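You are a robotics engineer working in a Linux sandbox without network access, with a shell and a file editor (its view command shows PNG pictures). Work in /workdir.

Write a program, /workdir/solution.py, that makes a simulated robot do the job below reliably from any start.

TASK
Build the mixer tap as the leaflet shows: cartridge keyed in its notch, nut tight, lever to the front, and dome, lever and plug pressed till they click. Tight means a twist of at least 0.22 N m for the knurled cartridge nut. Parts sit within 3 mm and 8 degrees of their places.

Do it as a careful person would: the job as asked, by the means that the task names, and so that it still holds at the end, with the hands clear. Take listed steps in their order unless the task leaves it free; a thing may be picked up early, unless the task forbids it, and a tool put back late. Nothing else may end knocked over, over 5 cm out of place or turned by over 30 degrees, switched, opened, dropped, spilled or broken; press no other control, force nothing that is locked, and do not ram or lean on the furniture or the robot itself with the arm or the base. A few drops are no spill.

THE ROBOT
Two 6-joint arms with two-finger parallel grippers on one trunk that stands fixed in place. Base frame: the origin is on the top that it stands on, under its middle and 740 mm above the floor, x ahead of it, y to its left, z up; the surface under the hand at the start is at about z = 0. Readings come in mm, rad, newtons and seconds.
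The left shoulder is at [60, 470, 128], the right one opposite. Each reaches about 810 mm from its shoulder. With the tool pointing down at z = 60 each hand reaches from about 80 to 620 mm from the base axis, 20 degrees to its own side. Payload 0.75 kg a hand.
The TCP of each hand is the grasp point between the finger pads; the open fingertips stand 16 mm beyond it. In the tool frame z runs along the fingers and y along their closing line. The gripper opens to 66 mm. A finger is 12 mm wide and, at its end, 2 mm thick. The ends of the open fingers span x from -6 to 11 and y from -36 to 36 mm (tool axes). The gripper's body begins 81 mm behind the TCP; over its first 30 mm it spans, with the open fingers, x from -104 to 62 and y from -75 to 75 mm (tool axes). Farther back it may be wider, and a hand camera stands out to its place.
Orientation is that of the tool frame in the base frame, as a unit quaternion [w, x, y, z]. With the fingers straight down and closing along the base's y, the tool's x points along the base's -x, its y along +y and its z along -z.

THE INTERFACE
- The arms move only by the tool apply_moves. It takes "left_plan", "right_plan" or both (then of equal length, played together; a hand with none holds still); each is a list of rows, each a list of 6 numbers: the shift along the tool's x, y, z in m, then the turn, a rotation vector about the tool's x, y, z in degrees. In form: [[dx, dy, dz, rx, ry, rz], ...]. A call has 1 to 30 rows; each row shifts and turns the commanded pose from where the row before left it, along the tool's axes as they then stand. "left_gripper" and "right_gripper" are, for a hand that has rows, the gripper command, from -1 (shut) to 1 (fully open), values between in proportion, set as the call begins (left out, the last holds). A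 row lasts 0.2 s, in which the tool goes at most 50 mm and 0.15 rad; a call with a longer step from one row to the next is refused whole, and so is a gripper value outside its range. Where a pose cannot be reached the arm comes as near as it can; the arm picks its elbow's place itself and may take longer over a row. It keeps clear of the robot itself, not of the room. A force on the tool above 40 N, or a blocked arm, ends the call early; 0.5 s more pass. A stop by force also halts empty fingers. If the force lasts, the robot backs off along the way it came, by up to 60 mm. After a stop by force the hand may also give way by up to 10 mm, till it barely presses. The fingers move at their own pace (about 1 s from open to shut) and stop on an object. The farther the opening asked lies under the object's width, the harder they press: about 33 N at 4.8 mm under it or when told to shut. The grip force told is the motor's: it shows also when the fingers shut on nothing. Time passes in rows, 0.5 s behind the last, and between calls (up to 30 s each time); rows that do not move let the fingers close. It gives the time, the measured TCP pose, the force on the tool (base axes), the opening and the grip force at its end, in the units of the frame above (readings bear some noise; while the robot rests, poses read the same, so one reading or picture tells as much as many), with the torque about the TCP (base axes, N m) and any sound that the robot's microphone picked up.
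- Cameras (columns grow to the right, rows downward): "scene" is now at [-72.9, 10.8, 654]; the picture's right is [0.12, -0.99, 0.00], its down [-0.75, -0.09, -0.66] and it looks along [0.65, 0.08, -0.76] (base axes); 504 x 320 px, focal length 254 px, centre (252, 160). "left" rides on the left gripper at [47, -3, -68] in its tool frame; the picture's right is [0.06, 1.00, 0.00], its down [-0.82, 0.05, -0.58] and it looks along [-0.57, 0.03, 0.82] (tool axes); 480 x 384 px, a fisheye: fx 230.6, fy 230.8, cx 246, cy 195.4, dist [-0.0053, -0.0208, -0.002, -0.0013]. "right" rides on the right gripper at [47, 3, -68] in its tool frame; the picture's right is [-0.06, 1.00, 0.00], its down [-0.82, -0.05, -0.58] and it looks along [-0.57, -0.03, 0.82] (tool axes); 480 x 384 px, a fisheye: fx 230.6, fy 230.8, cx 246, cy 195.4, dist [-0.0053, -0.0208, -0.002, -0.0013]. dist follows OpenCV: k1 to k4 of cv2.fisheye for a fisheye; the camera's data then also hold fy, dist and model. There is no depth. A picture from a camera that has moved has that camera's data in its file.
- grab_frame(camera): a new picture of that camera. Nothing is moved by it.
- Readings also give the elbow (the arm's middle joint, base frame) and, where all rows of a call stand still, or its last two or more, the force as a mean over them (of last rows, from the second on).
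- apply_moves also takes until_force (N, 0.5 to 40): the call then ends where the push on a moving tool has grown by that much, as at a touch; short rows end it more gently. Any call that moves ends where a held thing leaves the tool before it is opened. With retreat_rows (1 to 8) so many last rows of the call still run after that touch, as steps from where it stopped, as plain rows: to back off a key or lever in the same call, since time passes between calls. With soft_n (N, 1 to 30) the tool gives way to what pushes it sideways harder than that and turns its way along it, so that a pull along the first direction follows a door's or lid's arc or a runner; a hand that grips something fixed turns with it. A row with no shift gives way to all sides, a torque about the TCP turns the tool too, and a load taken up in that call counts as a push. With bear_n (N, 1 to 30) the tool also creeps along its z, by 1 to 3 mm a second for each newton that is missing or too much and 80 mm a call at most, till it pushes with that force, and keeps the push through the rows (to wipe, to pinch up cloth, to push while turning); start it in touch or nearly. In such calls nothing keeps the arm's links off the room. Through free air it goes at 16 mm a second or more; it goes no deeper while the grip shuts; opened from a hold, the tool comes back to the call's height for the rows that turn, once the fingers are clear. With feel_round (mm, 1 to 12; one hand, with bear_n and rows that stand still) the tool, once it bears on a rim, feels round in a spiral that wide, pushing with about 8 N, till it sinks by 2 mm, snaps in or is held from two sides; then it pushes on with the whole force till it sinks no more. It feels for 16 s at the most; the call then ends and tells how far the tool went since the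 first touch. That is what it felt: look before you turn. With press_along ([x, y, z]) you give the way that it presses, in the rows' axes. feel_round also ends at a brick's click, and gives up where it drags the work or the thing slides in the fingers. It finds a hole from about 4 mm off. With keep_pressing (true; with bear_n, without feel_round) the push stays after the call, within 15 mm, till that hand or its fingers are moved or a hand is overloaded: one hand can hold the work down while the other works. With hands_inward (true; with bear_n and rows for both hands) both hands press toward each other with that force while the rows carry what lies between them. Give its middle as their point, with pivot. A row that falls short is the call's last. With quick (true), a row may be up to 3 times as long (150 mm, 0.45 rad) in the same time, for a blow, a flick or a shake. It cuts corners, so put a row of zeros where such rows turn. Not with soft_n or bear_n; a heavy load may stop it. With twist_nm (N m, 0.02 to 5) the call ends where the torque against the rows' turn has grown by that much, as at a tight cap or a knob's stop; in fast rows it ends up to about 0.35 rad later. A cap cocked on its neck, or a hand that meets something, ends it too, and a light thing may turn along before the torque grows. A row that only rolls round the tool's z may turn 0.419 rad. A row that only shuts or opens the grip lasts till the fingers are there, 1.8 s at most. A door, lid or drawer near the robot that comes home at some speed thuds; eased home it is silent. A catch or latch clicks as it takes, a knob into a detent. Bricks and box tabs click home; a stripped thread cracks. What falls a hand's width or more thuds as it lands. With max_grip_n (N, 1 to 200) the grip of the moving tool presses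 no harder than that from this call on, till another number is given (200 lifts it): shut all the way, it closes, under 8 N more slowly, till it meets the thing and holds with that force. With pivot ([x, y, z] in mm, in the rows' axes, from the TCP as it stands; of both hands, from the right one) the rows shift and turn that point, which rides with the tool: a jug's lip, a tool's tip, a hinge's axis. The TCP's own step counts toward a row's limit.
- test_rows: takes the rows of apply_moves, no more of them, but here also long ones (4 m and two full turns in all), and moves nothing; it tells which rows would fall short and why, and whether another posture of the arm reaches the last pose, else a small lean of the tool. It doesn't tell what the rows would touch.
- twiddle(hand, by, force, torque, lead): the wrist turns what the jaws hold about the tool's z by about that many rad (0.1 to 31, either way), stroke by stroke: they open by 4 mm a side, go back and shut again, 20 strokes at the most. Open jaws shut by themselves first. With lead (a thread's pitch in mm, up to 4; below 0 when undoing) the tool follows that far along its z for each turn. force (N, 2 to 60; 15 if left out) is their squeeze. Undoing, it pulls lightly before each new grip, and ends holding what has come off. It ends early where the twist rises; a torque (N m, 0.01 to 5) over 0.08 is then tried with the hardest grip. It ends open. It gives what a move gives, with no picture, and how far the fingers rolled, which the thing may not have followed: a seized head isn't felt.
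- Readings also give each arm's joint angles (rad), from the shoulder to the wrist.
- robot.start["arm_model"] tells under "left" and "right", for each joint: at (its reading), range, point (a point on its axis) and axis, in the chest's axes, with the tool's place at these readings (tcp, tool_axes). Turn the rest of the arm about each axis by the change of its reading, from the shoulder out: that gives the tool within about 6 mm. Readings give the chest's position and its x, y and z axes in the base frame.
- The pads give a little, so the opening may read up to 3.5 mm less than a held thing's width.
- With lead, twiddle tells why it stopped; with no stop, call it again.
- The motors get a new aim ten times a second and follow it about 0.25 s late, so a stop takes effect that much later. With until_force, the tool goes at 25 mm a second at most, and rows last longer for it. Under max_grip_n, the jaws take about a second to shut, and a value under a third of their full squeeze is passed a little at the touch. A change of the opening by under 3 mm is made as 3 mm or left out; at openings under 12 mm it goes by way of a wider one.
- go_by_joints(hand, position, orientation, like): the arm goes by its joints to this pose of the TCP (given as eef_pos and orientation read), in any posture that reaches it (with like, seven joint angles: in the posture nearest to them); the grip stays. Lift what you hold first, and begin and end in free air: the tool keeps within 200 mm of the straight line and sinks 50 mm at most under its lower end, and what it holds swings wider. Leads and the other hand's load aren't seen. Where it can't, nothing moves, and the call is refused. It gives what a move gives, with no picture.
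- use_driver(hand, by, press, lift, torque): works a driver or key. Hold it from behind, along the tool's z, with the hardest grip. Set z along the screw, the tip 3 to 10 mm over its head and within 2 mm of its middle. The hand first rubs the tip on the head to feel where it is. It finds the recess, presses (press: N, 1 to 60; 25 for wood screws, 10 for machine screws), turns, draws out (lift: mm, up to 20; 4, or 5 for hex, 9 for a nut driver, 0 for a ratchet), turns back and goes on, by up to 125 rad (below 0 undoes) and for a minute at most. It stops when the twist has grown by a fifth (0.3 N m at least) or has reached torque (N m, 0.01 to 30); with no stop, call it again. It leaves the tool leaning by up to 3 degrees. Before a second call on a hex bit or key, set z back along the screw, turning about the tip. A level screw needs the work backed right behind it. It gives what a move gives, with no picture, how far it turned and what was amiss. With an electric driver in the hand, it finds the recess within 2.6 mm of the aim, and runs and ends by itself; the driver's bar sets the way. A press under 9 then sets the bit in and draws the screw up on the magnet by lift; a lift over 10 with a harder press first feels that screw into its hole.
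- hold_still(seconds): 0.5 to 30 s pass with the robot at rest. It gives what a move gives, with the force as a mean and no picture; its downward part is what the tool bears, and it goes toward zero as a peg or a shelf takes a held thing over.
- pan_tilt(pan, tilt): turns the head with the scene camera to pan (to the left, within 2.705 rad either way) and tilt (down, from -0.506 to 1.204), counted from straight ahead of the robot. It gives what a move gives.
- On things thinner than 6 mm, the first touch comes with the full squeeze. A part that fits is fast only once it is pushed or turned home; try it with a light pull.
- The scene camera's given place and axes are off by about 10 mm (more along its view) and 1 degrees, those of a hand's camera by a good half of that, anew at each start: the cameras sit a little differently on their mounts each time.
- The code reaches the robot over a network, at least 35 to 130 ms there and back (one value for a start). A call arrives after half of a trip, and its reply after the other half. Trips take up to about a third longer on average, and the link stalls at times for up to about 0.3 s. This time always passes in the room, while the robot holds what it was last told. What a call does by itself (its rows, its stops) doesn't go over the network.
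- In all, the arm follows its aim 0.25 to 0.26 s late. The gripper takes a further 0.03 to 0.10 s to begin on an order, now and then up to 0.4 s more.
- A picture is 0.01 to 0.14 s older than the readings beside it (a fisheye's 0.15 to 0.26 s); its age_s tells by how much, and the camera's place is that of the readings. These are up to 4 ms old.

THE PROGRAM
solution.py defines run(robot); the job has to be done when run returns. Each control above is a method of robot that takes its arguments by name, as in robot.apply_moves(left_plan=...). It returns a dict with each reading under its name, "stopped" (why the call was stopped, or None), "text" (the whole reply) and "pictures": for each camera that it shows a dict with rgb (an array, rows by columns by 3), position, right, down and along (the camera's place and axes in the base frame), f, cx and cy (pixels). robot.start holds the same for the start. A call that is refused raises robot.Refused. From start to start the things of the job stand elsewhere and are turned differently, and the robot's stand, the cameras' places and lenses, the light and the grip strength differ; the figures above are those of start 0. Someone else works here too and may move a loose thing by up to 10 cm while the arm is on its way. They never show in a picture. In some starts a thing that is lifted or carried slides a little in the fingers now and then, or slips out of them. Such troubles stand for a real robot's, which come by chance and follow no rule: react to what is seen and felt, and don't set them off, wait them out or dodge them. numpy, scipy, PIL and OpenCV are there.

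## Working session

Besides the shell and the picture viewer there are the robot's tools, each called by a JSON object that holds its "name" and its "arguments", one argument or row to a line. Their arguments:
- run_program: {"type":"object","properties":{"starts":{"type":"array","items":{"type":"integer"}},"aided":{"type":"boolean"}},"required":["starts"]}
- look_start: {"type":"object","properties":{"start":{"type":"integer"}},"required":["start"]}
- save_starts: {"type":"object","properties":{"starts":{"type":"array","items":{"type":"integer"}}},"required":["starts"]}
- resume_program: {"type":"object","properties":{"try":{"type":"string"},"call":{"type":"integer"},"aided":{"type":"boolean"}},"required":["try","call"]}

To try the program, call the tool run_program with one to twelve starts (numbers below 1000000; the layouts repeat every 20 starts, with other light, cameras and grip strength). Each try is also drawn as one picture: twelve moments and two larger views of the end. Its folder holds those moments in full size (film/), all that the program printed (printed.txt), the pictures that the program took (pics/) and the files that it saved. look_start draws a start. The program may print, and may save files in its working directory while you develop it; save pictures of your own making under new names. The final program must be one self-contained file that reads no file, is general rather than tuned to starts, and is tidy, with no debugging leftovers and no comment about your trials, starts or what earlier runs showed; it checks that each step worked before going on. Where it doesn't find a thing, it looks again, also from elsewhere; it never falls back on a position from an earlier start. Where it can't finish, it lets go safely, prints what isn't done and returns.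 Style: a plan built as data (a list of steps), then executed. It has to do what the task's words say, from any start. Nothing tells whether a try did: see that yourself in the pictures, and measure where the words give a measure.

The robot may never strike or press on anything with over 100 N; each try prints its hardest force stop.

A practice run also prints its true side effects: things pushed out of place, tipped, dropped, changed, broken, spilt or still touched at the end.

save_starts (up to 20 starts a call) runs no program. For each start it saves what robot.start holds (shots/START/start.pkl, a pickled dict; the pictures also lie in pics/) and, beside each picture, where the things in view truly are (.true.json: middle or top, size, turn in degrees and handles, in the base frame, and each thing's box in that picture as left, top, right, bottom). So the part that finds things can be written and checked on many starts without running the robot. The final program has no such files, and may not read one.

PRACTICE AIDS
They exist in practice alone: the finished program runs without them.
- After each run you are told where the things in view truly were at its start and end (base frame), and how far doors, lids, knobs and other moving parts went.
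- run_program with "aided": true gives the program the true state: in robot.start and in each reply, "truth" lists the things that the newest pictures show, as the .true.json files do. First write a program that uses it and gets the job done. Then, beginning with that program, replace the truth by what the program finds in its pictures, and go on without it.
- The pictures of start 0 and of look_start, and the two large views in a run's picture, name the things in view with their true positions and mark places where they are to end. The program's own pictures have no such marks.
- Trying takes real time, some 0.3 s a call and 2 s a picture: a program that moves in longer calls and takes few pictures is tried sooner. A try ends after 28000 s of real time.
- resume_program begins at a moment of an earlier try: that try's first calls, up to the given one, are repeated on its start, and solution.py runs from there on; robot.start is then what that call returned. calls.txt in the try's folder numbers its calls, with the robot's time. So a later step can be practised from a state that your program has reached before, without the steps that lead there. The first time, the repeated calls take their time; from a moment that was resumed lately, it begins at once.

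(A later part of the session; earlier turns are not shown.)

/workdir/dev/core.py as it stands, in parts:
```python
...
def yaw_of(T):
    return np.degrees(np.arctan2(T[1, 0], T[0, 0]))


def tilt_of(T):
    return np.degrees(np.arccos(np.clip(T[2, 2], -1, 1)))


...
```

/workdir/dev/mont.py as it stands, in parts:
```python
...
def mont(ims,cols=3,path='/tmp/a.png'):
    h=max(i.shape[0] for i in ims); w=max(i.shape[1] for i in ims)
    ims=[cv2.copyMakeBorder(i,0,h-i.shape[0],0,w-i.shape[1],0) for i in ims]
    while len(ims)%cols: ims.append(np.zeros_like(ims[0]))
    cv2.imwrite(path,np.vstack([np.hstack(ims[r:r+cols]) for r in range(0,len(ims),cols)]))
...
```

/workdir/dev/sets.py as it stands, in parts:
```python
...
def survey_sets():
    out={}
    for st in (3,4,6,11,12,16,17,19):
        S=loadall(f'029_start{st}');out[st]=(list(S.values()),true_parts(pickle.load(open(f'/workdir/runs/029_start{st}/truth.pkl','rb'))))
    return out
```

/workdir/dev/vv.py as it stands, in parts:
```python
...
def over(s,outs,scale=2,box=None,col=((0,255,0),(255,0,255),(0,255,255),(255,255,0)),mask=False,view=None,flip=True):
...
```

```bash
cd /workdir && cat src/e_kinds.py src/f_job.py
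```

```text
# A part's frame has its origin under the middle of its hub, z up, and x towards its key,
# tube or handle.

def black_ring_outline(eye):
    return np.vstack([far_arc(28.5, 12, LIGHTER, 26, eye), near_arc(28.5, 0, LIGHTER, 22, eye),
                      sides(28.5, 1, 11, LIGHTER, 3, eye), near_arc(22.25, 12, DARKER, 18, eye),
                      far_arc(22.25, 12, LIGHTER, 16, eye), near_arc(28.5, 12, CHANGED, 16, eye)])


def white_ring_outline(eye):
    return np.vstack([far_arc(28.4, 6, BESIDE_WHITE, 26, eye), near_arc(28.4, 0, BESIDE_WHITE, 22, eye),
                      near_arc(21.9, 6, -BESIDE_WHITE, 18, eye), far_arc(21.9, 6, -BESIDE_WHITE, 18, eye)])


def spout_outline(eye):
    nozzle = eye - [158.4, 0, 0]
    nozzle = np.vstack([sides(11.7, 55, 83, CHANGED, 5, nozzle), far_arc(11, 86, CHANGED, 8, nozzle)])
    return np.vstack([circle(28.6, 50, WARMER, 40), circle(21.9, 50, PLAINER, 36),
                      near_arc(28.6, 0, CHANGED, 14, eye), sides(28.6, 4, 46, CHANGED, 6, eye),
                      rod([36, 0, 26.4], [140, 0, 66.2], 10.2, CHANGED, 18, eye),
                      placed(upright(158.4, 0, 0), nozzle)])


def cartridge_outline(eye):
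    edges = [near_arc(17, 0.5, WARMER, 14, eye), sides(17, 3, 38, WARMER, 10, eye),
             near_arc(12, 40, COOLER, 14, eye), sides(12, 42, 53, CHANGED, 3, eye),
             far_arc(12, 55, CHANGED, 14, eye), sides(4.9, 58, 66, CHANGED, 4, eye),
             near_arc(4.9, 55.7, COOLER, 7, eye), far_arc(3.8, 69, CHANGED, 6, eye)]
    for way in (1, -1):
        x = 16.7 if way * eye[1] > 3.3 else 20.8
        if eye[0] > 17 or way * eye[1] > 0 and eye[0] > -0.3 * abs(eye[1]):
            edges.append(line([x, way * 3.3, 19], [x, way * 3.3, 37], [0, way, 0], DARKER, 8))
    if eye[0] > 0:
        edges.append(line([17, -3, 38.5], [17, 3, 38.5], [0, 0, 1], DARKER, 3))
    return np.vstack(edges)


def nut_outline(eye):
    return np.vstack([circle(12.2, 19, LIGHTER, 30), far_arc(24, 19, COOLER, 24, eye),
                      near_arc(24, 19, CHANGED, 16, eye), near_arc(24, 0, COOLER, 18, eye),
                      sides(24, 2, 17, COOLER, 3, eye)])


def dome_outline(eye):
    return np.vstack([circle(13.3, 46.5, LIGHTER, 30), far_arc(26.2, 42.4, WARMER, 22, eye),
                      near_arc(26.2, 42.4, CHANGED, 16, eye), near_arc(29.1, 36.1, WARMER, 22, eye),
                      near_arc(29, 0, CHANGED, 12, eye)])


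def lever_outline(eye):
    return np.vstack([circle(20.9, 26, WARMER, 40, 25, 335), circle(7.1, 26, LIGHTER, 16),
                      near_arc(21, 0, CHANGED, 10, eye), line([95, -6, 38.4], [95, 6, 38.4], [1, 0, 0], WARMER, 4)]
                     + [line([24, way * 7.9, 22.5], [93, way * 7.9, 38.4], [0, way, 0], WARMER, 16) for way in (1, -1)])


def plug_outline(eye):
    return np.vstack([far_arc(8.9, 12.8, -REDDER, 14, eye), near_arc(8.9, 6.3, -REDDER, 12, eye),
                      sides(8.9, 6.5, 12.5, -REDDER, 3, eye), near_arc(8.9, 12.8, DARKER, 8, eye)])


# marks: circles (radius, height, change) that show from any side; solids: upright cylinders
# (x, radius, bottom, top) that the part fills.
Kind = namedtuple("Kind", "outline marks solids")
KINDS = {
    "black ring": Kind(black_ring_outline, [(28.4, 6, LIGHTER), (20, 8, DARKER)], [(0, 29, 0, 12)]),
    "white ring": Kind(white_ring_outline, [(28.7, 4, BESIDE_WHITE), (21.4, 6, -BESIDE_WHITE)], [(0, 29, 0, 6)]),
    "spout": Kind(spout_outline, [(28.6, 50, WARMER), (21.9, 50, PLAINER)],
                  [(0, 29, 0, 50), (158, 12, 53, 86)] + [(x, 12, 0.38 * x, 0.38 * x + 26) for x in range(38, 150, 14)]),
    "cartridge": Kind(cartridge_outline, [(17, 30, WARMER), (12, 46, DARKER)],
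                      [(0, 17, 0, 40), (0, 12, 40, 55), (0, 5, 55, 69), (17, 4, 16, 39)]),
    "nut": Kind(nut_outline, [(24, 16, COOLER), (12.2, 19, LIGHTER)], [(0, 24, 0, 19)]),
    "dome": Kind(dome_outline, [(27, 41, WARMER), (13.3, 46.5, LIGHTER)], [(0, 29, 0, 46)]),
    "lever": Kind(lever_outline, [(20.9, 26, WARMER), (7.1, 26, LIGHTER)],
                  [(0, 21, 0, 26)] + [(x, 9, 0.23 * x + 9, 0.23 * x + 19) for x in range(28, 90, 12)]),
    "plug": Kind(plug_outline, [(8.9, 11, -REDDER)], [(0, 9, 0, 14)]),
}
HAS_FRONT = ("spout", "cartridge", "lever")


def refit(view, name, guess, spread, clear, reaches=(4, 3, 2, 2)):
    """Fit a part's outline to a picture. Gives its pose and the fit."""
    outline, to_camera = KINDS[name].outline(carry(inverse(guess), view.camera[:3, 3])), inverse(view.camera)
    fit = view.fit(lambda step: placed(to_camera @ nudged(guess, step), outline), spread, reaches, clear)
    return nudged(guess, fit.values), fit


def best_yaw(view, name, place, clear):
    """The pose at this place whose key, tube or handle fits the picture best."""
    poses = [upright(*place, yaw) for yaw in range(0, 360, 3)]
    support = [view.rate(placed(inverse(view.camera) @ T, KINDS[name].outline(carry(inverse(T), view.camera[:3, 3]))),
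                         1.5, clear) for T in poses]
    return poses[int(np.argmax(support))]


def candidates(view, name, places, clear, count=4):
    """Poses of parts that the picture seems to show at or near some of the places."""
    marks = np.vstack([circle(*mark, 16) for mark in KINDS[name].marks])
    to_camera, found = inverse(view.camera), []
    places = places[pick(clear, view.seen(places + marks[0, 2] * UP)) > 0.5]
    if not len(places):
        return found
    support = view.rate(placed(to_camera, marks) + np.pad(places @ to_camera[:3, :3].T, ((0, 0), (0, 9)))[:, None],
                        2, clear)
    while len(found) < count and support.max() > 0.2:
        place = places[support.argmax()]
        support[np.linalg.norm(places - place, axis=1) < 15] = 0
        guess = best_yaw(view, name, place, clear) if name in HAS_FRONT else upright(*place)
        for _ in range(2):
            guess, fit = refit(view, name, guess, np.diag([6.0, 6, 5, 1.5, 1.5, 5]) ** 2, clear)
        found.append((guess, fit))
    return found


# ------------------------------------------------------------------ room to move

def hand_points(width):
    """Points on the outside of a hand, in its tool frame."""
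    rings = [(16, -5, 10, 3), (4, -11, 14, 11), (-8, -15, 17, 16), (-20, -18, 19, 20), (-34, -25, 25, 25),
             (-48, -31, 31, 30), (-60, -25, 22, 28)]
    fingers = np.vstack([grid(np.linspace(back, front, 4), [0, thick], [z]) for z, back, front, thick in rings])
    return np.vstack(finger_points(fingers, width) + [
        grid([-24, -2, 20], span(78, 13), [-70, -98]), grid([38, 50, 63], [-11, 0, 11], [-66, -90]),
        grid([-120, -102, -84, -65, -42], [-26, 0, 26], [-88, -135]), grid([-42, 0, 42], [-42, 0, 42], [-150, -200])])


def clearance(points, solids):
    """How far points stay from upright cylinders (x, y, radius, bottom, top) and the leaflet."""
    x, y, z = points.T[..., None]
    gaps = np.maximum(np.hypot(x - solids[:, 0], y - solids[:, 1]) - solids[:, 2],
                      np.maximum(solids[:, 3] - z, z - solids[:, 4]))
    return min(gaps.min(), (212 + 0.42 * z - x).min())


class Part:
    """A part of the tap and what is known of its pose."""

    def __init__(self, name, where):
        self.name, self.pose, self.fitted = name, where, False

    def solids(self, where=None):
        where = self.pose if where is None else where
        return np.array([[*carry(where, [x, 0, (low + high) / 2])[:2], radius,
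                          carry(where, [x, 0, low])[2], carry(where, [x, 0, high])[2]]
                         for x, radius, low, high in KINDS[self.name].solids])

    def hulls(self, where=None):
        where = self.pose if where is None else where
        return [carry(where, drum(radius, low, high) + [x, 0, 0]) for x, radius, low, high in KINDS[self.name].solids]


# grip: radius, and the heights between which the pads hold it; lean: the best lean of the hand;
# entry: the height of the part's underside where it first meets the tap; seat: where it ends.
Step = namedtuple("Step", "name grip lean entry seat")


def grip_pose(step, yaw, lean, lowest=-np.inf):
    """The tool's pose in the frame of the part that it holds. The fingers toe in, so they
    bear near their tips."""
    _, low, high = step.grip
    slant = np.radians(lean)
    tips = max(low, lowest) + 7 * abs(np.sin(slant))
    bearing = min(max(tips, 0) + 7, (max(tips, 0) + high) / 2)
    return hand_pose((0, 0, bearing), yaw, lean) @ pose((-3.4, 0, (bearing - tips) / np.cos(slant) - 16))


def ground_at(place):
    return BOARD_TOP if -100 < place[0] < 210 and abs(place[1]) < 315 else 0.0


class Job:
    def __init__(self, robot):
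        self.robot, self.parts, self.axis = robot, [], np.zeros(2)
        self.arms = [Arm(robot, side) for side in ("left", "right")]

    def note(self, *words):
        self.robot.log(*words)

    # -- the room

    def solids(self, but=None):
        fixed = [[*self.axis, BODY_RADIUS, 0, BODY_TOP], [0, 0, 55, 0, PLATE_TOP], [100, 470, 120, 0, 160]]
        fixed += [[x, y, 26, 0, PLATE_TOP] for x in (-38, 38) for y in (-48, 48)]
        return np.vstack([fixed] + [part.solids() for part in self.parts if part is not but])

    def hulls(self, but=None):
        return [drum(22, PLATE_TOP, BODY_TOP + 1)] + [hull for part in self.parts if part is not but for hull in part.hulls()]

    def home(self, arm, out=330):
        return hand_pose((-40, out if arm.side == "left" else -out, 260), 0, 0)

    def travel(self, arm, target, load=None):
        """Go over everything to target; load is the part in the hand."""
        for other in self.arms:
            if other is not arm and np.linalg.norm(other.tool()[:3, 3] - self.home(other)[:3, 3]) > 30:
                self.route(other, self.home(other))
        self.route(arm, target, load)

    def route(self, arm, target, load=None):
        start, points, solids = arm.tool(), hand_points(arm.width), self.solids(load)
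        if load is not None:
            points = np.vstack([points] + [hull[::2] for hull in load.hulls(load.in_hand)])

        def lifted(T, height):
            while height > T[2, 3] and arm.solve(raised(T, height - T[2, 3])) is None:
                height -= 10
            return raised(T, max(height - T[2, 3], 0))

        def gap(a, b):
            return min(clearance(carry(arm.tool(joints), points), solids) for joints in np.linspace(a, b, 14))

        if arm.solve(target) is None:
            raise Trouble("a pose is out of reach")
        ways = []
        for detour in ([], [arm.solve(self.home(arm, 200))]):
            for height in range(int(max(start[2, 3], target[2, 3], 70)), 300, 20):
                first, last = lifted(start, height), lifted(target, height)
                rise = arm.line_to(first) if first[2, 3] > start[2, 3] + 3 else []
                corners = [(rise or [arm.joints])[-1], *detour, arm.solve(last)]
                ways.append((min(map(gap, corners, corners[1:])), rise + corners[1:], last))
                if ways[-1][0] > 14:
                    break
            if ways[-1][0] > 14:
                break
        room, path, last = max(ways or [(0, [arm.solve(target)], target)], key=lambda way: way[0])
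        self.note("route", arm.side, target[:3, 3], "room", round(room), "top", round(last[2, 3]))
        if not arm.follow(path) or last[2, 3] > target[2, 3] + 1 and not arm.go(target):
            raise Trouble(f"the {arm.side} arm was stopped on its way")

    def look(self, arm, load=None, tag=""):
        """A picture whose camera pose is checked against the board."""
        if load is not None:
            load.pose = arm.tool() @ load.in_hand
        view = arm.snap()
        before = view.camera
        ok = arm.register(view, board_outline(view.camera[:3, 3]), self.hulls())
        if load is not None:
            load.pose = arm.tool() @ load.in_hand
        k = self.robot.keep(tag, view=view, side=arm.side, tool=arm.tool(), width=arm.width,
                            parts=[(p.name, p.pose) for p in self.parts])
        self.note("look", k, tag, ok and (round(view.fit_info.hits), round(float(view.fit_info.share), 2)), difference(view.camera, before))
        return view

    def calibrate(self):
        board = find_board(View(self.robot.start["pictures"]["scene"]))
        for arm in self.arms:
            arm.from_base = inverse(board)
            arm.find_mount([(self.robot.start["pictures"][arm.side], OPEN)])
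            self.look(arm, tag="start")
        for arm, way in zip(self.arms, (1, -1)):
            arm.follow([arm.solve(self.home(arm))])
        for arm, way in zip(self.arms, (1, -1)):
            for place, yaw, lean in (((20, 170, 230), 0, 0), ((110, 170, 200), 0, 5), ((90, 200, 200), -70, 0),
                                     ((-10, 50, 200), -60, 10)):
                target = hand_pose(np.array(place) * [1, way, 1], yaw * way, lean)
                if arm.solve(target) is not None:
                    self.travel(arm, target)
                    self.look(arm, tag="survey")

    # -- taking a part

    def strain(self, arm, tool):
        """How far a pose stretches the arm beyond comfort."""
        wrist = carry(inverse(arm.from_base) @ tool, [0, 0, -200])
        return max(np.linalg.norm(wrist - arm.pivots[1]) - 545, 0)

    def plan_grip(self, step, part, arms):
        """Choose the arm, its hold on the part, and the part's yaw on the tap."""
        others, options = self.solids(part), []
        lowest = ground_at(part.pose[:3, 3]) + 1.5 - part.pose[2, 3]
        for arm in arms:
            shoulder = carry(arm.from_base, arm.pivots[1])
            outward = [np.degrees(np.arctan2(*(place - shoulder[:2])[::-1])) for place in (part.pose[:2, 3], self.axis)]
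            for yaw, lean in grid(np.arange(-180, 180, 10), np.arange(0, 36, 5)):
                hold = grip_pose(step, yaw, lean, lowest)
                ends = {"spout": (135, 150, 165, 180), "cartridge": (180,), "lever": (180,)}.get(step.name, [outward[1] - yaw])
                for end in ends:
                    over = upright(*self.axis, step.entry + 25, end) @ hold
                    cost = 0.6 * abs(lean - step.lean) + 0.06 * abs(wrap(yaw_of(part.pose) + yaw - outward[0])) \
                        + 0.08 * abs(wrap(end + yaw - outward[1])) + 0.4 * self.strain(arm, over) \
                        + 0.4 * self.strain(arm, raised(part.pose @ hold, 50))
                    if step.name == "cartridge":
                        cost += 0.15 * abs(wrap(yaw - 180))
                    if step.name in ("spout", "lever"):
                        cost += 0.15 * abs(abs(abs(yaw) - 90) - 90)
                    options.append((cost, arm, hold, end))
        hand, best = hand_points(min(2 * step.grip[0] + 22, OPEN)), None
        own = part.solids()[1:] if step.name in ("spout", "lever") else np.zeros((0, 5))
        for cost, arm, hold, end in sorted(options, key=lambda option: option[0]):
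            if best is not None and cost > best[0]:
                break
            take, put = part.pose @ hold, upright(*self.axis, step.entry, end) @ hold
            if any(arm.solve(T) is None for T in (take, raised(take, 55), put, raised(put, 20))):
                continue
            room = min(clearance(carry(raised(take, up), hand), np.vstack([others, own])) for up in (0, 25, 50))
            cost += 2 * max(12 - room, 0)
            if room > 1 and (best is None or cost < best[0]):
                best = (cost, arm, hold, end, room)
        if best is None:
            raise Trouble(f"there is no way to take the {step.name}")
        self.note("plan", step.name, best[1].side, "cost", round(best[0]), "room", round(best[4]), "end", round(best[3]),
                  "hand yaw", round(wrap(yaw_of(part.pose @ best[2]) + 180)), "lean", round(180 - tilt_of(best[2])))
        return best[1:4]

    def spot(self, arm, part, spread):
        """Look at a loose part and correct its pose."""
        view = self.look(arm, tag="spot " + part.name)
        clear = view.without([hull for hull in self.hulls(part) if hull[:, 2].max() > part.pose[2, 3] + 60])
        where, fit = refit(view, part.name, part.pose, np.diag(spread) ** 2, clear, (8, 6, 4, 3, 2))
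        where, fit = refit(view, part.name, where, np.diag(spread) ** 2, clear, (3, 2, 2))
        self.note("   spot", where[:3, 3], difference(where, part.pose), round(fit.hits), round(fit.share, 2))
        part.pose = where

    def take(self, step, part):
        arm, hold, end = self.plan_grip(step, part, self.arms)
        arm.set_grip(min(2 * step.grip[0] + 22, OPEN))
        tilt = 2 if step.name in ("spout", "lever") else 0.3
        self.travel(arm, raised(part.pose @ hold, 40 + step.grip[2] - step.grip[1]))
        self.spot(arm, part, [5, 5, 0.3, tilt, tilt, 5])
        arm.go(raised(part.pose @ hold, step.grip[2] - step.grip[1] + 8))
        self.spot(arm, part, [2, 2, 0.3, tilt, tilt, 3])
        arm.go(raised(part.pose @ hold, step.grip[2] - step.grip[1] + 5), within=1.2)
        arm.go(part.pose @ hold, within=1)
        self.spot(arm, part, [1, 1, 0.3, tilt, tilt, 2])
        self.note("   at", difference(part.pose @ hold, arm.tool()))
        arm.set_grip(0)
        self.note("   shut", arm.width, arm.reply[arm.side + "_grip_force"], difference(part.pose @ hold, arm.tool()))
        part.in_hand = inverse(arm.tool()) @ part.pose
        self.check_hold(arm, part)
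        for lift in (10, 15, 15, 15) if step.name == "spout" else (30,):
            arm.go(upright(*(part.pose[:3, 3] + UP * lift), yaw_of(part.pose)) @ inverse(part.in_hand), free=False)
            self.check_hold(arm, part)
        return arm, end

    def check_hold(self, arm, part):
        """Look how the part sits in the hand."""
        view = self.look(arm, part, "hold " + part.name)
        axes = np.kron(np.eye(2), arm.tool()[:3, :3])
        spread = axes @ np.diag([2.0, 1, 2, 1.5, 4, 2]) ** 2 @ axes.T
        where, fit = refit(view, part.name, part.pose, spread, view.clear, (8, 6, 4, 3, 2))
        where, fit = refit(view, part.name, where, spread, view.clear, (3, 2, 2))
        self.note("   hold", arm.width, axes.T @ difference(where, part.pose), round(fit.hits), round(fit.share, 2),
                  "in hand", (inverse(arm.tool()) @ where)[:3, 3], "tilt", round(tilt_of(where), 1))
        part.pose, part.in_hand = where, inverse(arm.tool()) @ where
        return view

    # -- putting it on

    def aim(self, arm, part, z, yaw, shift=(0, 0)):
        return upright(*(self.axis + shift), z, yaw) @ inverse(part.in_hand)

    def state(self, arm, part, what):
        where = arm.tool() @ part.in_hand
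        self.note("   ", what, where[:3, 3] - [*self.axis, 0], "tilt", round(tilt_of(where), 1), "yaw", round(yaw_of(where), 1), "F", arm.force, "w", arm.width)
        return where[2, 3]

    def find_axis(self, view, part):
        top = np.vstack([circle(17.9, BODY_TOP - 1, LIGHTER, 30), sides(BODY_RADIUS, 45, 120, COOLER, 20, view.camera[:3, 3]),
                         far_arc(20.5, BODY_TOP, COOLER, 20, view.camera[:3, 3])])
        to_camera = inverse(view.camera)
        fit = view.fit(lambda shift: placed(to_camera @ upright(*shift, 0), top), np.eye(2) * 1.5 ** 2, (4, 3, 2, 2), view.without(part.hulls()))
        self.note("   axis", fit.values, round(fit.hits), round(fit.share, 2))
        return fit.values

    def bring(self, step, arm, part, end):
        over = self.aim(arm, part, step.entry + 22, end)
        self.travel(arm, over, part)
        self.check_hold(arm, part)
        arm.go(self.aim(arm, part, step.entry + 12, end))
        arm.go(self.aim(arm, part, step.entry + 5, end))
        self.check_hold(arm, part)
        self.state(arm, part, "over")

    def lower(self, step, arm, part, end, heights):
        for z in heights:
            arm.go(self.aim(arm, part, z, end), free=False)
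            if self.state(arm, part, f"down {z}") > z + 3.5:
                raise Trouble("blocked")

    def release(self, step, arm, part):
        self.look(arm, part, "before release")
        arm.set_grip(min(arm.width + 14, OPEN))
        self.look(arm, None, "released")
        part.pose, part.fitted = upright(*self.axis, step.seat, yaw_of(part.pose)), True
        arm.go(raised(arm.tool(), max(step.entry + 35 - arm.tool()[2, 3], 25)))
        self.look(arm, None, "after")
```

```bash
cd /workdir && cat dev/shape.py dev/sets.py dev/harness.py dev/vv.py dev/mg.py dev/build.sh solution.py; ls runs
```

```text
from core import *
Bar = namedtuple("Bar", "start end width height square")


class Shape:
    """A part's form: a profile of (radius, height) corners, listed anticlockwise and turned
    about z, and straight bars in the plane y = 0."""

    def __init__(self, profile, bars=()):
        self.profile, self.bars = np.array(profile, float), bars
        self.radius, self.height = self.profile.max(0)
        self.filled = np.zeros((400, 200), np.uint8)
        cv2.fillPoly(self.filled, [np.round(4 * self.profile + [0, 20]).astype(np.int32)], 1)
        self.filled = cv2.erode(self.filled, np.ones((3, 3)))
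        following = np.roll(self.profile, -1, 0)
        normals = unit((following - self.profile) @ [[0, -1], [1, 0]])
        rims, faces = [], []
        for index, (corner, end, before, after) in enumerate(zip(self.profile, following, np.roll(normals, 1, 0), normals)):
            if corner[0] > 0 and before @ after < 0.97:
                out = heading(np.arange(0.0, 360, 10 if corner[0] > 15 else 15))
                rims.append([[r * o + z * UP for r, z in (corner, before, after)] for o in out])
            count = int(np.ceil((np.linalg.norm(end - corner) - 3) / 14))
            for middle in np.linspace(corner, end, 2 * count + 1)[1::2]:
                if middle[0] > 0:
                    faces.append([[*(middle[0] * o + middle[1] * UP), *(after[0] * o + after[1] * UP), index] for o in heading(np.arange(0.0, 360, 20))])
        self.rims, self.faces = np.vstack(rims), np.vstack(faces)
        self.walls = [((a[0] + b[0]) / 2, a[1], b[1]) for a, b, normal in zip(self.profile, following, normals)
                      if normal[0] > 0.99 and b[1] - a[1] > 4]

    def holds(self, points):
        rows = np.clip(4 * points[..., 2] + 20.5, 0, 399).astype(int)
        columns = np.minimum(4 * np.hypot(points[..., 0], points[..., 1]) + 0.5, 199).astype(int)
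        inside = self.filled[rows, columns] > 0
        for bar in self.bars:
            along, offset = np.subtract(bar.end, bar.start), points[..., ::2] - bar.start
            inside |= (np.abs(offset @ along / (along @ along) - 0.5) < 0.5) & (
                (points[..., 1] / bar.width) ** 2 + (offset @ unit(along[::-1] * [-1, 1]) / bar.height) ** 2 < 0.85)
        return inside

    def in_sight(self, points, eye):
        steps = np.r_[1.5:30:1.5, 30:170:4][:, None]
        return ~self.holds(points[:, None] + unit(eye - points)[:, None] * steps).any(1)

    def outline(self, eye, change=CHANGED):
        points, before, after = self.rims.transpose(1, 0, 2)
        facing = np.array([(normal * unit(eye - points)).sum(1) > 0.05 for normal in (before, after)])
        outer = (facing[0] != facing[1]) & (((before + after) * points)[:, :2].sum(1) > 0)
        edges = [np.hstack([points, unit(np.cross(UP, points)), unit(before + after), np.outer(outer, change)])[facing.any(0)]]
        edges += [sides(radius, low + 1, high - 1, change, int(high - low) // 5 + 1, eye) for radius, low, high in self.walls]
        for bar in self.bars:
            a, b = (np.array([x, 0, z]) for x, z in (bar.start, bar.end))
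            axes = np.array([[0, bar.width, 0], bar.height * unit(np.cross(b - a, [0, 1, 0]))])
            across = unit(np.cross(b - a, eye - a))
            reach = (np.sign if bar.square else unit)(axes @ across) @ axes
            edges += [line(a + way * reach, b + way * reach, way * across, change, int(np.linalg.norm(b - a) / 6) + 3) for way in (1, -1)]
        edges = np.vstack(edges)
        return edges[self.in_sight(edges[:, :3], eye)]

    def surface(self, eye):
        faces = self.faces[(self.faces[:, 3:6] * unit(eye - self.faces[:, :3])).sum(1) > 0.3]
        return faces[self.in_sight(faces[:, :3], eye)]


SHAPES = {
    "black ring": Shape([(22.25, 0), (28.5, 0), (28.5, 12), (22.25, 12)]),
    "white ring": Shape([(21.9, 0), (28.4, 0), (28.4, 6), (21.9, 6)]),
    "spout": Shape([(21.9, 0), (28.6, 0), (28.6, 50), (21.9, 50)],
                   [Bar((30, 24.1), (146, 68.5), 10.2, 10.2, False), Bar((158.4, 53), (158.4, 85), 11.7, 11.7, False)]),
    "cartridge": Shape([(0, 0.3), (17, 0.3), (17, 40), (12, 40), (12, 55), (4.9, 55), (4.9, 69), (0, 69)],
                       [Bar((18.7, 17), (18.7, 38.5), 3.3, 2.1, True)]),
    "nut": Shape([(21.5, 0), (24.45, 0), (24.7, 18.9), (12.5, 19.2), (12.5, 16), (21.5, 16)]),
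    "dome": Shape([(26, 0), (28.8, 0), (29.05, 36), (26, 42), (13.3, 46.1), (13.3, 40), (26, 38)]),
    "lever": Shape([(6, 0), (20.3, 0), (20.7, 24.8), (7.3, 26), (7.3, 17), (0, 17), (0, 14), (6, 14)],
                   [Bar((22, 18.7), (94, 35.3), 7.6, 3, True)]),
    "plug": Shape([(0, 0), (5.8, 0), (6.2, 6.7), (8.85, 6.7), (8.85, 12.5), (7, 14.6), (0, 14.6)]),
}
from vv import *
from harness import true_parts
def survey_sets():
    out={}
    for st in (3,4,6,11,12,16,17,19):
        S=loadall(f'029_start{st}');out[st]=(list(S.values()),true_parts(pickle.load(open(f'/workdir/runs/029_start{st}/truth.pkl','rb'))))
    return out
import pickle, os, sys, time, numpy as np
np.set_printoptions(precision=2,suppress=True,linewidth=200)
class Spy:
    """development only: counts and logs the calls"""
    def __init__(s,robot,n=0):
        s.__dict__.update(robot=robot,n=n,last=robot.start,truth=robot.start.get('truth'),f=open('log.txt','a'),k=0,picture=None,g=open('replies.txt','a'))
    def log(s,*a):
        print(f'[{s.n} {s.last.get("time_s",0):.0f}s]',*a,file=s.f,flush=True)
    def __getattr__(s,name):
        t=getattr(s.robot,name)
        if name in('start','Refused'): return t
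        def call(**kw):
            s.n+=1
            r=t(**kw)
            if r.get('truth'): s.truth=r['truth']
            if name=='grab_frame': s.picture=r['pictures'][kw['camera']]
            else:
                s.last=r
                print(f'#{s.n}',name,{k:(np.round(v,4).tolist() if 'plan' in k else v) for k,v in kw.items()},'\n',r['text'].split('truth')[0],file=s.g,flush=True)
                head=[l for l in r['text'].split('\n') if not l.startswith(('left','right','chest','head pan','time_s','truth','stops so far'))]
                if head or r['stopped']: s.log('   >>',name,{k:v for k,v in kw.items() if 'plan' not in k},r['stopped'],'|',' '.join(head)[:500])
            return r
        return call
    def keep(s,tag,**what):
        s.k+=1
        pickle.dump(dict(tag=tag,pic=s.picture,truth=s.truth,n=s.n,**what),open(f'v{s.k:03d}.pkl','wb'))
        return s.k
def save(job,name):
    r=job.robot;job.robot=None
    for a in job.arms:a.robot=None
    pickle.dump((job,r.n),open(f'ck_{name}.pkl','wb'));job.robot=r
    for a in job.arms:a.robot=r
    r.log('CHECKPOINT',name,'call',r.n)
def restore(robot,path):
    job,n=pickle.load(open(path,'rb'));job.robot=Spy(robot,n)
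    for a in job.arms:
        a.robot=job.robot
        if a.side+'_eef_pos' in robot.start:
            d=np.linalg.norm(np.array(robot.start[a.side+'_eef_pos'])-a.reply[a.side+'_eef_pos'])
            if d>3 and a.reply['time_s']==max(b.reply['time_s'] for b in job.arms): raise SystemExit(f'replay differs by {d} mm')
    return job
def true_parts(truth):
    from core import upright,pose,rotation,carry
    y0=[t for t in truth if t['name']=='tap body'][0]['centre'][1];out=[]
    for t in truth:
        n={'black base ring':'black ring','white slide ring':'white ring','swivel spout':'spout','blue tap cartridge':'cartridge','knurled cartridge nut':'nut','chrome dome':'dome','tap lever':'lever','red lever plug':'plug'}.get(t['name'])
        if not n: continue
        c=np.array(t['centre'])-[275,y0,0];yaw=t['yaw']-(90 if n in('cartridge','lever') else 0)
        off={'spout':(71,0,42.5),'lever':(37,0,19),'cartridge':(2,0,34.5)}.get(n,(0,0,t['size'][2]/2))
        T=pose(c,rotation((0,0,yaw))@rotation((0,t['tilt'] if n in('spout','lever') else 0,0)))@pose(-np.array(off))
        out.append((n,T))
    return out
def tell(robot,*names):
    y0=[t for t in robot.start['truth'] if t['name']=='tap body'] if robot.start.get('truth') else None
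    for t in robot.truth or []:
        if any(n in t['name'] for n in names): robot.log('      TRUE',t['name'],t['centre'],t['yaw'],t['tilt'],t['foot_top_z'],{k:v for k,v in t.items() if k not in('name','centre','yaw','tilt','foot_top_z','size','box')})
from core import *
from mont import *
import glob,os
np.set_printoptions(precision=2,suppress=True,linewidth=200)
def load(run,k):
    d=glob.glob(f'/workdir/runs/{run}*')[0] if not os.path.isdir(str(run)) else run
    return pickle.load(open(f'{d}/v{k:03d}.pkl','rb'))
def loadall(run):
    d=glob.glob(f'/workdir/runs/{run}*')[0]
    return {int(f[-7:-4]):pickle.load(open(f,'rb')) for f in sorted(glob.glob(d+'/v*.pkl'))}
def img(s): return np.ascontiguousarray(s['pic']['rgb'][...,::-1])
def samp(s,P):
    u=s['view'].seen(P).astype(np.float32); return cv2.remap(img(s),u[...,0],u[...,1],cv2.INTER_CUBIC)
def plane(s,o,e,f,s0,s1,z0,z1,sc=6):
    a,z=np.meshgrid(np.arange(s0,s1,1/sc),np.arange(z1,z0,-1/sc))
    im=samp(s,np.array(o)+a[...,None]*np.array(e)+z[...,None]*np.array(f))
    for zz in range(int(np.ceil(z0/5))*5,int(z1),5):
        y=int((z1-zz)*sc);cv2.line(im,(0,y),(8 if zz%10 else 16,y),(0,255,0));cv2.line(im,(im.shape[1]-8,y),(im.shape[1],y),(0,255,0))
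        if zz%10==0:cv2.putText(im,str(zz),(0,y-2),0,.4,(0,0,255))
    for ss in range(int(np.ceil(s0/5))*5,int(s1),5):
        x=int((ss-s0)*sc);cv2.line(im,(x,0),(x,6 if ss%10 else 12),(0,255,0))
        if ss%10==0:cv2.putText(im,str(ss),(x-8,24),0,.35,(0,0,255))
    return im
def side(s,xy,z0,z1,r,sc=6):
    p=s['view'].camera[:3,3];d=unit(np.array([xy[0]-p[0],xy[1]-p[1],0]))
    return plane(s,[*xy,0],[d[1],-d[0],0],UP,-r,r,z0,z1,sc)
def top(s,xy,z,r,sc=6,ry=None): return plane(s,[*xy,z],[0,-1,0],[1,0,0],-(ry or r),ry or r,-r,r,sc)
def over(s,outs,scale=2,box=None,col=((0,255,0),(255,0,255),(0,255,255),(255,255,0)),mask=False,view=None,flip=True):
    v=view or s['view'];im=img(s)
    if mask is not False:
        m=v.clear if mask is True else mask
        im=im.copy();im[...,0]=np.where(m>0,im[...,0],im[...,0]//2+100)
    im=cv2.resize(im,None,fx=scale,fy=scale,interpolation=cv2.INTER_CUBIC)
    for o,c in zip(outs,col*9):
        for u in (v.seen(o[:,:3])+.5)*scale-.5:
            if np.abs(u).max()<5000: cv2.circle(im,tuple((u*16).astype(int)),14,c,-1,cv2.LINE_AA,4)
    if box is not None:
        if len(box)==2: u=v.seen(np.array(box[0],float)).astype(int);box=[u[0]-box[1],u[1]-box[1],u[0]+box[1],u[1]+box[1]]
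        im=im[max(0,box[1])*scale:max(1,box[3])*scale,max(0,box[0])*scale:max(1,box[2])*scale]
    return np.ascontiguousarray(im[::-1,::-1]) if flip else im
def outl(s,name,T): return placed(T,KINDS[name].outline(carry(inverse(T),s['view'].camera[:3,3])))
from fitc import *
def groupfit(groups,model,dims,reaches=(4,3,2,2,1.5,1.5),fixed=(),show=None):
    """groups: (views, T, spread, solids)"""
    keys=[k for k in dims if k not in fixed];n=len(keys)
    x=np.zeros(n+6*len(groups));P=1/np.r_[[1.5]*n,np.concatenate([g[2] for g in groups])]**2
    def dd(x): return {**dims,**{k:dims[k]+x[i] for i,k in enumerate(keys)}}
    def T(x,g): return nudged(groups[g][1],x[n+6*g:n+6*g+6])
    items=[(g,s) for g,G in enumerate(groups) for s in G[0]]
    def out(g,s,x):
        v=s['view'];return placed(inverse(v.camera)@T(x,g),model(eyes[id(s)],**dd(x)))
    clear={id(s):s['view'].without(groups[g][3] if len(groups[g])>3 else ()) for g,s in items}
    for reach in reaches:
        eyes={id(s):carry(inverse(T(x,g)),s['view'].camera[:3,3]) for g,s in items}
        M=[s['view'].match(out(g,s,x),reach,clear[id(s)]) for g,s in items]
        f=lambda d:np.concatenate([((s['view'].pixels(out(g,s,x+d)[:,:3])-m[0])*m[1]).sum(1) for (g,s),m in zip(items,M)])
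        found=np.concatenate([m[2] for m in M]);r,J=slopes(f,len(x))
        for _ in range(4):
            w=found/(1+(3*r/reach)**2);H=J.T@(J*w[:,None])+np.diag(P);d=-np.linalg.solve(H,J.T@(w*r)+P*x);x=x+d;r=r+J@d
    sd=np.sqrt(np.diag(np.linalg.inv(H)))
    print({k:(round(float(dd(x)[k]),2),round(float(sd[i]),2)) for i,k in enumerate(keys)},'hits',int((found*np.exp(-r*r)).sum()),'of',sum(m[3].sum() for m in M))
    for g in range(len(groups)): print('  group',g,len(groups[g][0]),T(x,g)[:3,3],'tilt',round(tilt_of(T(x,g)),1),'yaw',round(yaw_of(T(x,g)),1))
    if show:
        ims=[]
        for k in show[0]:
            g,s=items[k];v=s['view'];p=carry(T(x,g),show[1]);px=int(show[2]*230/np.linalg.norm(p-v.camera[:3,3]))
            ims.append(cv2.resize(over(s,[placed(v.camera,out(g,s,x))],max(1,round(200/px)),box=(p,px)),(400,400)))
        mont(ims,4,'/tmp/a.png')
    return dd(x)
def pp(s,name): return [p for n,p in s['parts'] if n==name][0]
#!/bin/bash
cat /workdir/src/[a-z]_*.py > /workdir/dev/core.py
import sys; sys.path.insert(0,'/workdir/dev')
from core import *
from harness import *
def run(robot):
    robot=Spy(robot);job=Job(robot)
    board=find_board(View(robot.start["pictures"]["scene"]))
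    for arm in job.arms:
        arm.from_base=inverse(board)
        arm.find_mount([(robot.start["pictures"][arm.side],OPEN)])
        job.look(arm,tag='start');arm.anchor()
    for arm in job.arms: arm.follow([arm.solve(job.home(arm))])
    for arm,way in zip(job.arms,(1,-1)):
        for place,yaw,lean in (((-10,190,220),0,0),((110,190,200),0,5),((80,230,200),-70,0),((70,90,200),-50,10),((-20,70,210),-30,5)):
            T=hand_pose(np.array(place)*[1,way,1],yaw*way,lean)
            if arm.solve(T) is None: robot.log('unreachable',place);continue
            job.travel(arm,T);robot.log('   miss',difference(T,arm.tool()),arm.drift)
            job.look(arm,tag='survey')
        for dz in (-10,-5,-3,3,-8):
            T=raised(T,dz);arm.go(T);robot.log('   small',dz,difference(T,arm.tool()),arm.drift)
    pickle.dump(robot.start['truth'],open('truth.pkl','wb'))
002_start4
003_start0
004_start0
005_start0
006_start1
006_start12
006_start7
007_start0
008_start0
009_start0
010_start0
011_start0
012_start0
013_start0
014_start0
015_start0
016_start0
017_start0
018_start0
019_start0
020_start0
021_start0
022_start0
023_start0
024_start0
025_start0
026_start0
027_start0
028_start0
028_start1
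028_start2
029_start11
029_start12
029_start16
029_start17
029_start19
029_start3
029_start4
029_start6
```

```bash
cd /workdir/dev && cat mont.py && bash build.sh && python -c "
from sets import *
S=survey_sets()
V,T=S[6]
mont([over(s,[],1) for s in V],4,'/tmp/a.png')
for n,t in T: print(n,t[:3,3],yaw_of(t),tilt_of(t))
"; cat ../runs/029_start6/log.txt | head -70
```

```text
import cv2,numpy as np,pickle,sys
def mont(ims,cols=3,path='/tmp/a.png'):
    h=max(i.shape[0] for i in ims); w=max(i.shape[1] for i in ims)
    ims=[cv2.copyMakeBorder(i,0,h-i.shape[0],0,w-i.shape[1],0) for i in ims]
    while len(ims)%cols: ims.append(np.zeros_like(ims[0]))
    cv2.imwrite(path,np.vstack([np.hstack(ims[r:r+cols]) for r in range(0,len(ims),cols)]))
def bgr(s): return np.ascontiguousarray(s['pic']['rgb'][...,::-1])
def label(im,t):
    im=np.ascontiguousarray(im); cv2.putText(im,str(t),(4,16),0,0.55,(0,0,0),3); cv2.putText(im,str(t),(4,16),0,0.55,(0,255,255),1); return im
black ring [-30. 135.  20.] -90.0 0.0
white ring [-30. 230.  20.] -90.0 0.0
white ring [ 55. 190.  20.] -90.0 0.0
spout [166.45 280.25  13.27] -103.0 3.0000000000000444
cartridge [ -29.36 -124.85   12.5 ] -145.0 1.7075472925031877e-06
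nut [ -23.  -228.    12.5] -166.0 8.537736462515939e-07
dome [  55. -135.   12.] -90.0 0.0
lever [145.   -65.06  20.96] -90.0 3.0000000000000444
plug [  55. -225.   12.] -90.0 0.0
[1 0s] look 1 start (125, 0.78) [ 0.9  -0.57 -1.6   0.74 -0.73  0.03]
[3 2s] look 2 start (128, 0.9) [1.14 2.44 1.65 1.72 0.96 1.14]
[6 9s] route left [-10. 190. 220.] room 84 top 260
[8 12s]    miss [-0.77  1.63 -1.54  0.2   0.15  0.24] [ 0.93  0.74 -0.89  0.06  0.    0.04]
[9 12s] look 3 survey (159, 0.81) [ 1.11  0.69  0.29 -0.1   0.08  0.06]
[9 12s] route left [110. 190. 200.] room 102 top 221
[11 16s]    miss [-0.69  0.   -1.39  0.09  0.15 -0.07] [-0.17  0.9  -1.24 -0.01 -0.   -0.17]
[12 16s] look 4 survey (81, 0.75) [-0.6   0.62 -0.02 -0.02 -0.09  0.03]
[12 16s] route left [ 80. 230. 200.] room 76 top 201
[13 19s]    miss [-0.46 -0.63  0.6   0.08 -0.14  0.22] [-0.49  0.47 -0.13  0.06 -0.1  -0.01]
[14 19s] look 5 survey (134, 0.82) [-0.24 -1.14  0.41  0.27  0.05  0.09]
[14 19s] route left [ 70.  90. 200.] room 59 top 200
[15 22s]    miss [-0.88 -0.97  1.1  -0.35 -0.01  0.12] [-1.1  -0.22  0.65 -0.19 -0.11  0.07]
[16 22s] look 6 survey (129, 0.77) [ 0.89  0.83  0.16  0.01  0.07 -0.1 ]
[16 22s] route left [-20.  70. 210.] room 68 top 210
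[17 24s]    miss [ 1.75  0.8  -2.26  0.3   0.41 -0.02] [ 0.13  0.34 -0.92  0.01  0.18  0.05]
[18 24s] look 7 survey (166, 0.74) [ 0.96  0.56 -0.32 -0.04  0.09 -0.02]
[19 25s]    small -10 [ 0.18 -1.48 -0.2   0.25 -0.38 -0.01] [ 0.25 -0.69 -1.08  0.19 -0.08  0.05]
[20 26s]    small -5 [-0.19  0.19  2.35 -0.2  -0.05 -0.06] [ 0.12 -0.56  0.57  0.05 -0.12  0.01]
[21 27s]    small -3 [-0.59  0.18 -0.34 -0.12  0.11 -0.04] [-0.3  -0.44  0.34 -0.03 -0.04 -0.02]
[22 28s]    small 3 [ 0.34 -0.03 -0.36 -0.1  -0.3  -0.06] [-0.06 -0.45  0.09 -0.1  -0.26 -0.05]
[23 30s]    small -8 [-0.91  0.65 -1.27  0.18  0.35  0.  ] [-0.7  -0.   -0.8   0.02 -0.01 -0.05]
[23 30s] route left [-40. 330. 260.] room 84 top 260
[24 34s] route right [ -10. -190.  220.] room 133 top 261
[26 38s]    miss [-0.18 -1.35 -2.25 -0.51  0.15  0.04] [ 1.14 -0.38  0.03 -0.04 -0.06 -0.08]
[27 38s] look 8 survey (142, 0.87) [-0.19 -1.18 -0.69  0.11  0.08 -0.09]
[27 38s] route right [ 110. -190.  200.] room 116 top 221
[29 41s]    miss [-1.2  -0.31 -3.05  0.07  0.44  0.33] [ 0.1   0.98 -1.27  0.19 -0.01  0.26]
[30 41s] look 9 survey (79, 0.81) [-0.19 -0.86  0.18  0.11 -0.03 -0.01]
[30 41s] route right [  80. -230.  200.] room 116 top 203
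[32 45s]    miss [-1.41  0.65  1.39  0.24  0.25  0.19] [-0.3   0.57  0.03  0.18  0.1   0.23]
[33 45s] look 10 survey (139, 0.81) [-0.45 -0.89 -0.39  0.61  0.17  0.02]
[33 45s] route right [ 70. -90. 200.] room 59 top 200
[34 47s]    miss [-1.99  0.71  2.55  0.17 -0.34 -0.13] [-1.67  1.09  1.84  0.31 -0.15  0.14]
[35 47s] look 11 survey (120, 0.75) [-0.    0.08 -1.08 -0.12  0.03 -0.05]
[35 47s] route right [-20. -70. 210.] room 69 top 210
[36 50s]    miss [-0.58 -0.27 -2.18 -0.5   0.38 -0.26] [-2.07  0.89  0.31 -0.04  0.1  -0.05]
[37 50s] look 12 survey (165, 0.78) [ 0.19 -0.29  0.16  0.01  0.05 -0.  ]
[38 51s]    small -10 [ 0.98 -0.46  0.14  0.17 -0.22  0.23] [-1.39  0.58  0.42  0.08 -0.05  0.12]
[39 52s]    small -5 [ 0.34  0.14  0.02 -0.12  0.03 -0.07] [-1.15  0.67  0.43 -0.   -0.02  0.06]
[40 53s]    small -3 [-0.48 -0.35  2.5   0.32  0.02 -0.1 ] [-1.49  0.41  2.17  0.22 -0.01 -0.  ]
[41 54s]    small 3 [ 1.09  0.47 -0.68  0.05 -0.19 -0.  ] [-0.74  0.75  1.7   0.26 -0.14  0.  ]
[42 56s]    small -8 [-0.68 -0.56 -1.45  0.06  0.14 -0.06] [-1.21  0.36  0.67  0.3  -0.04 -0.03]
```

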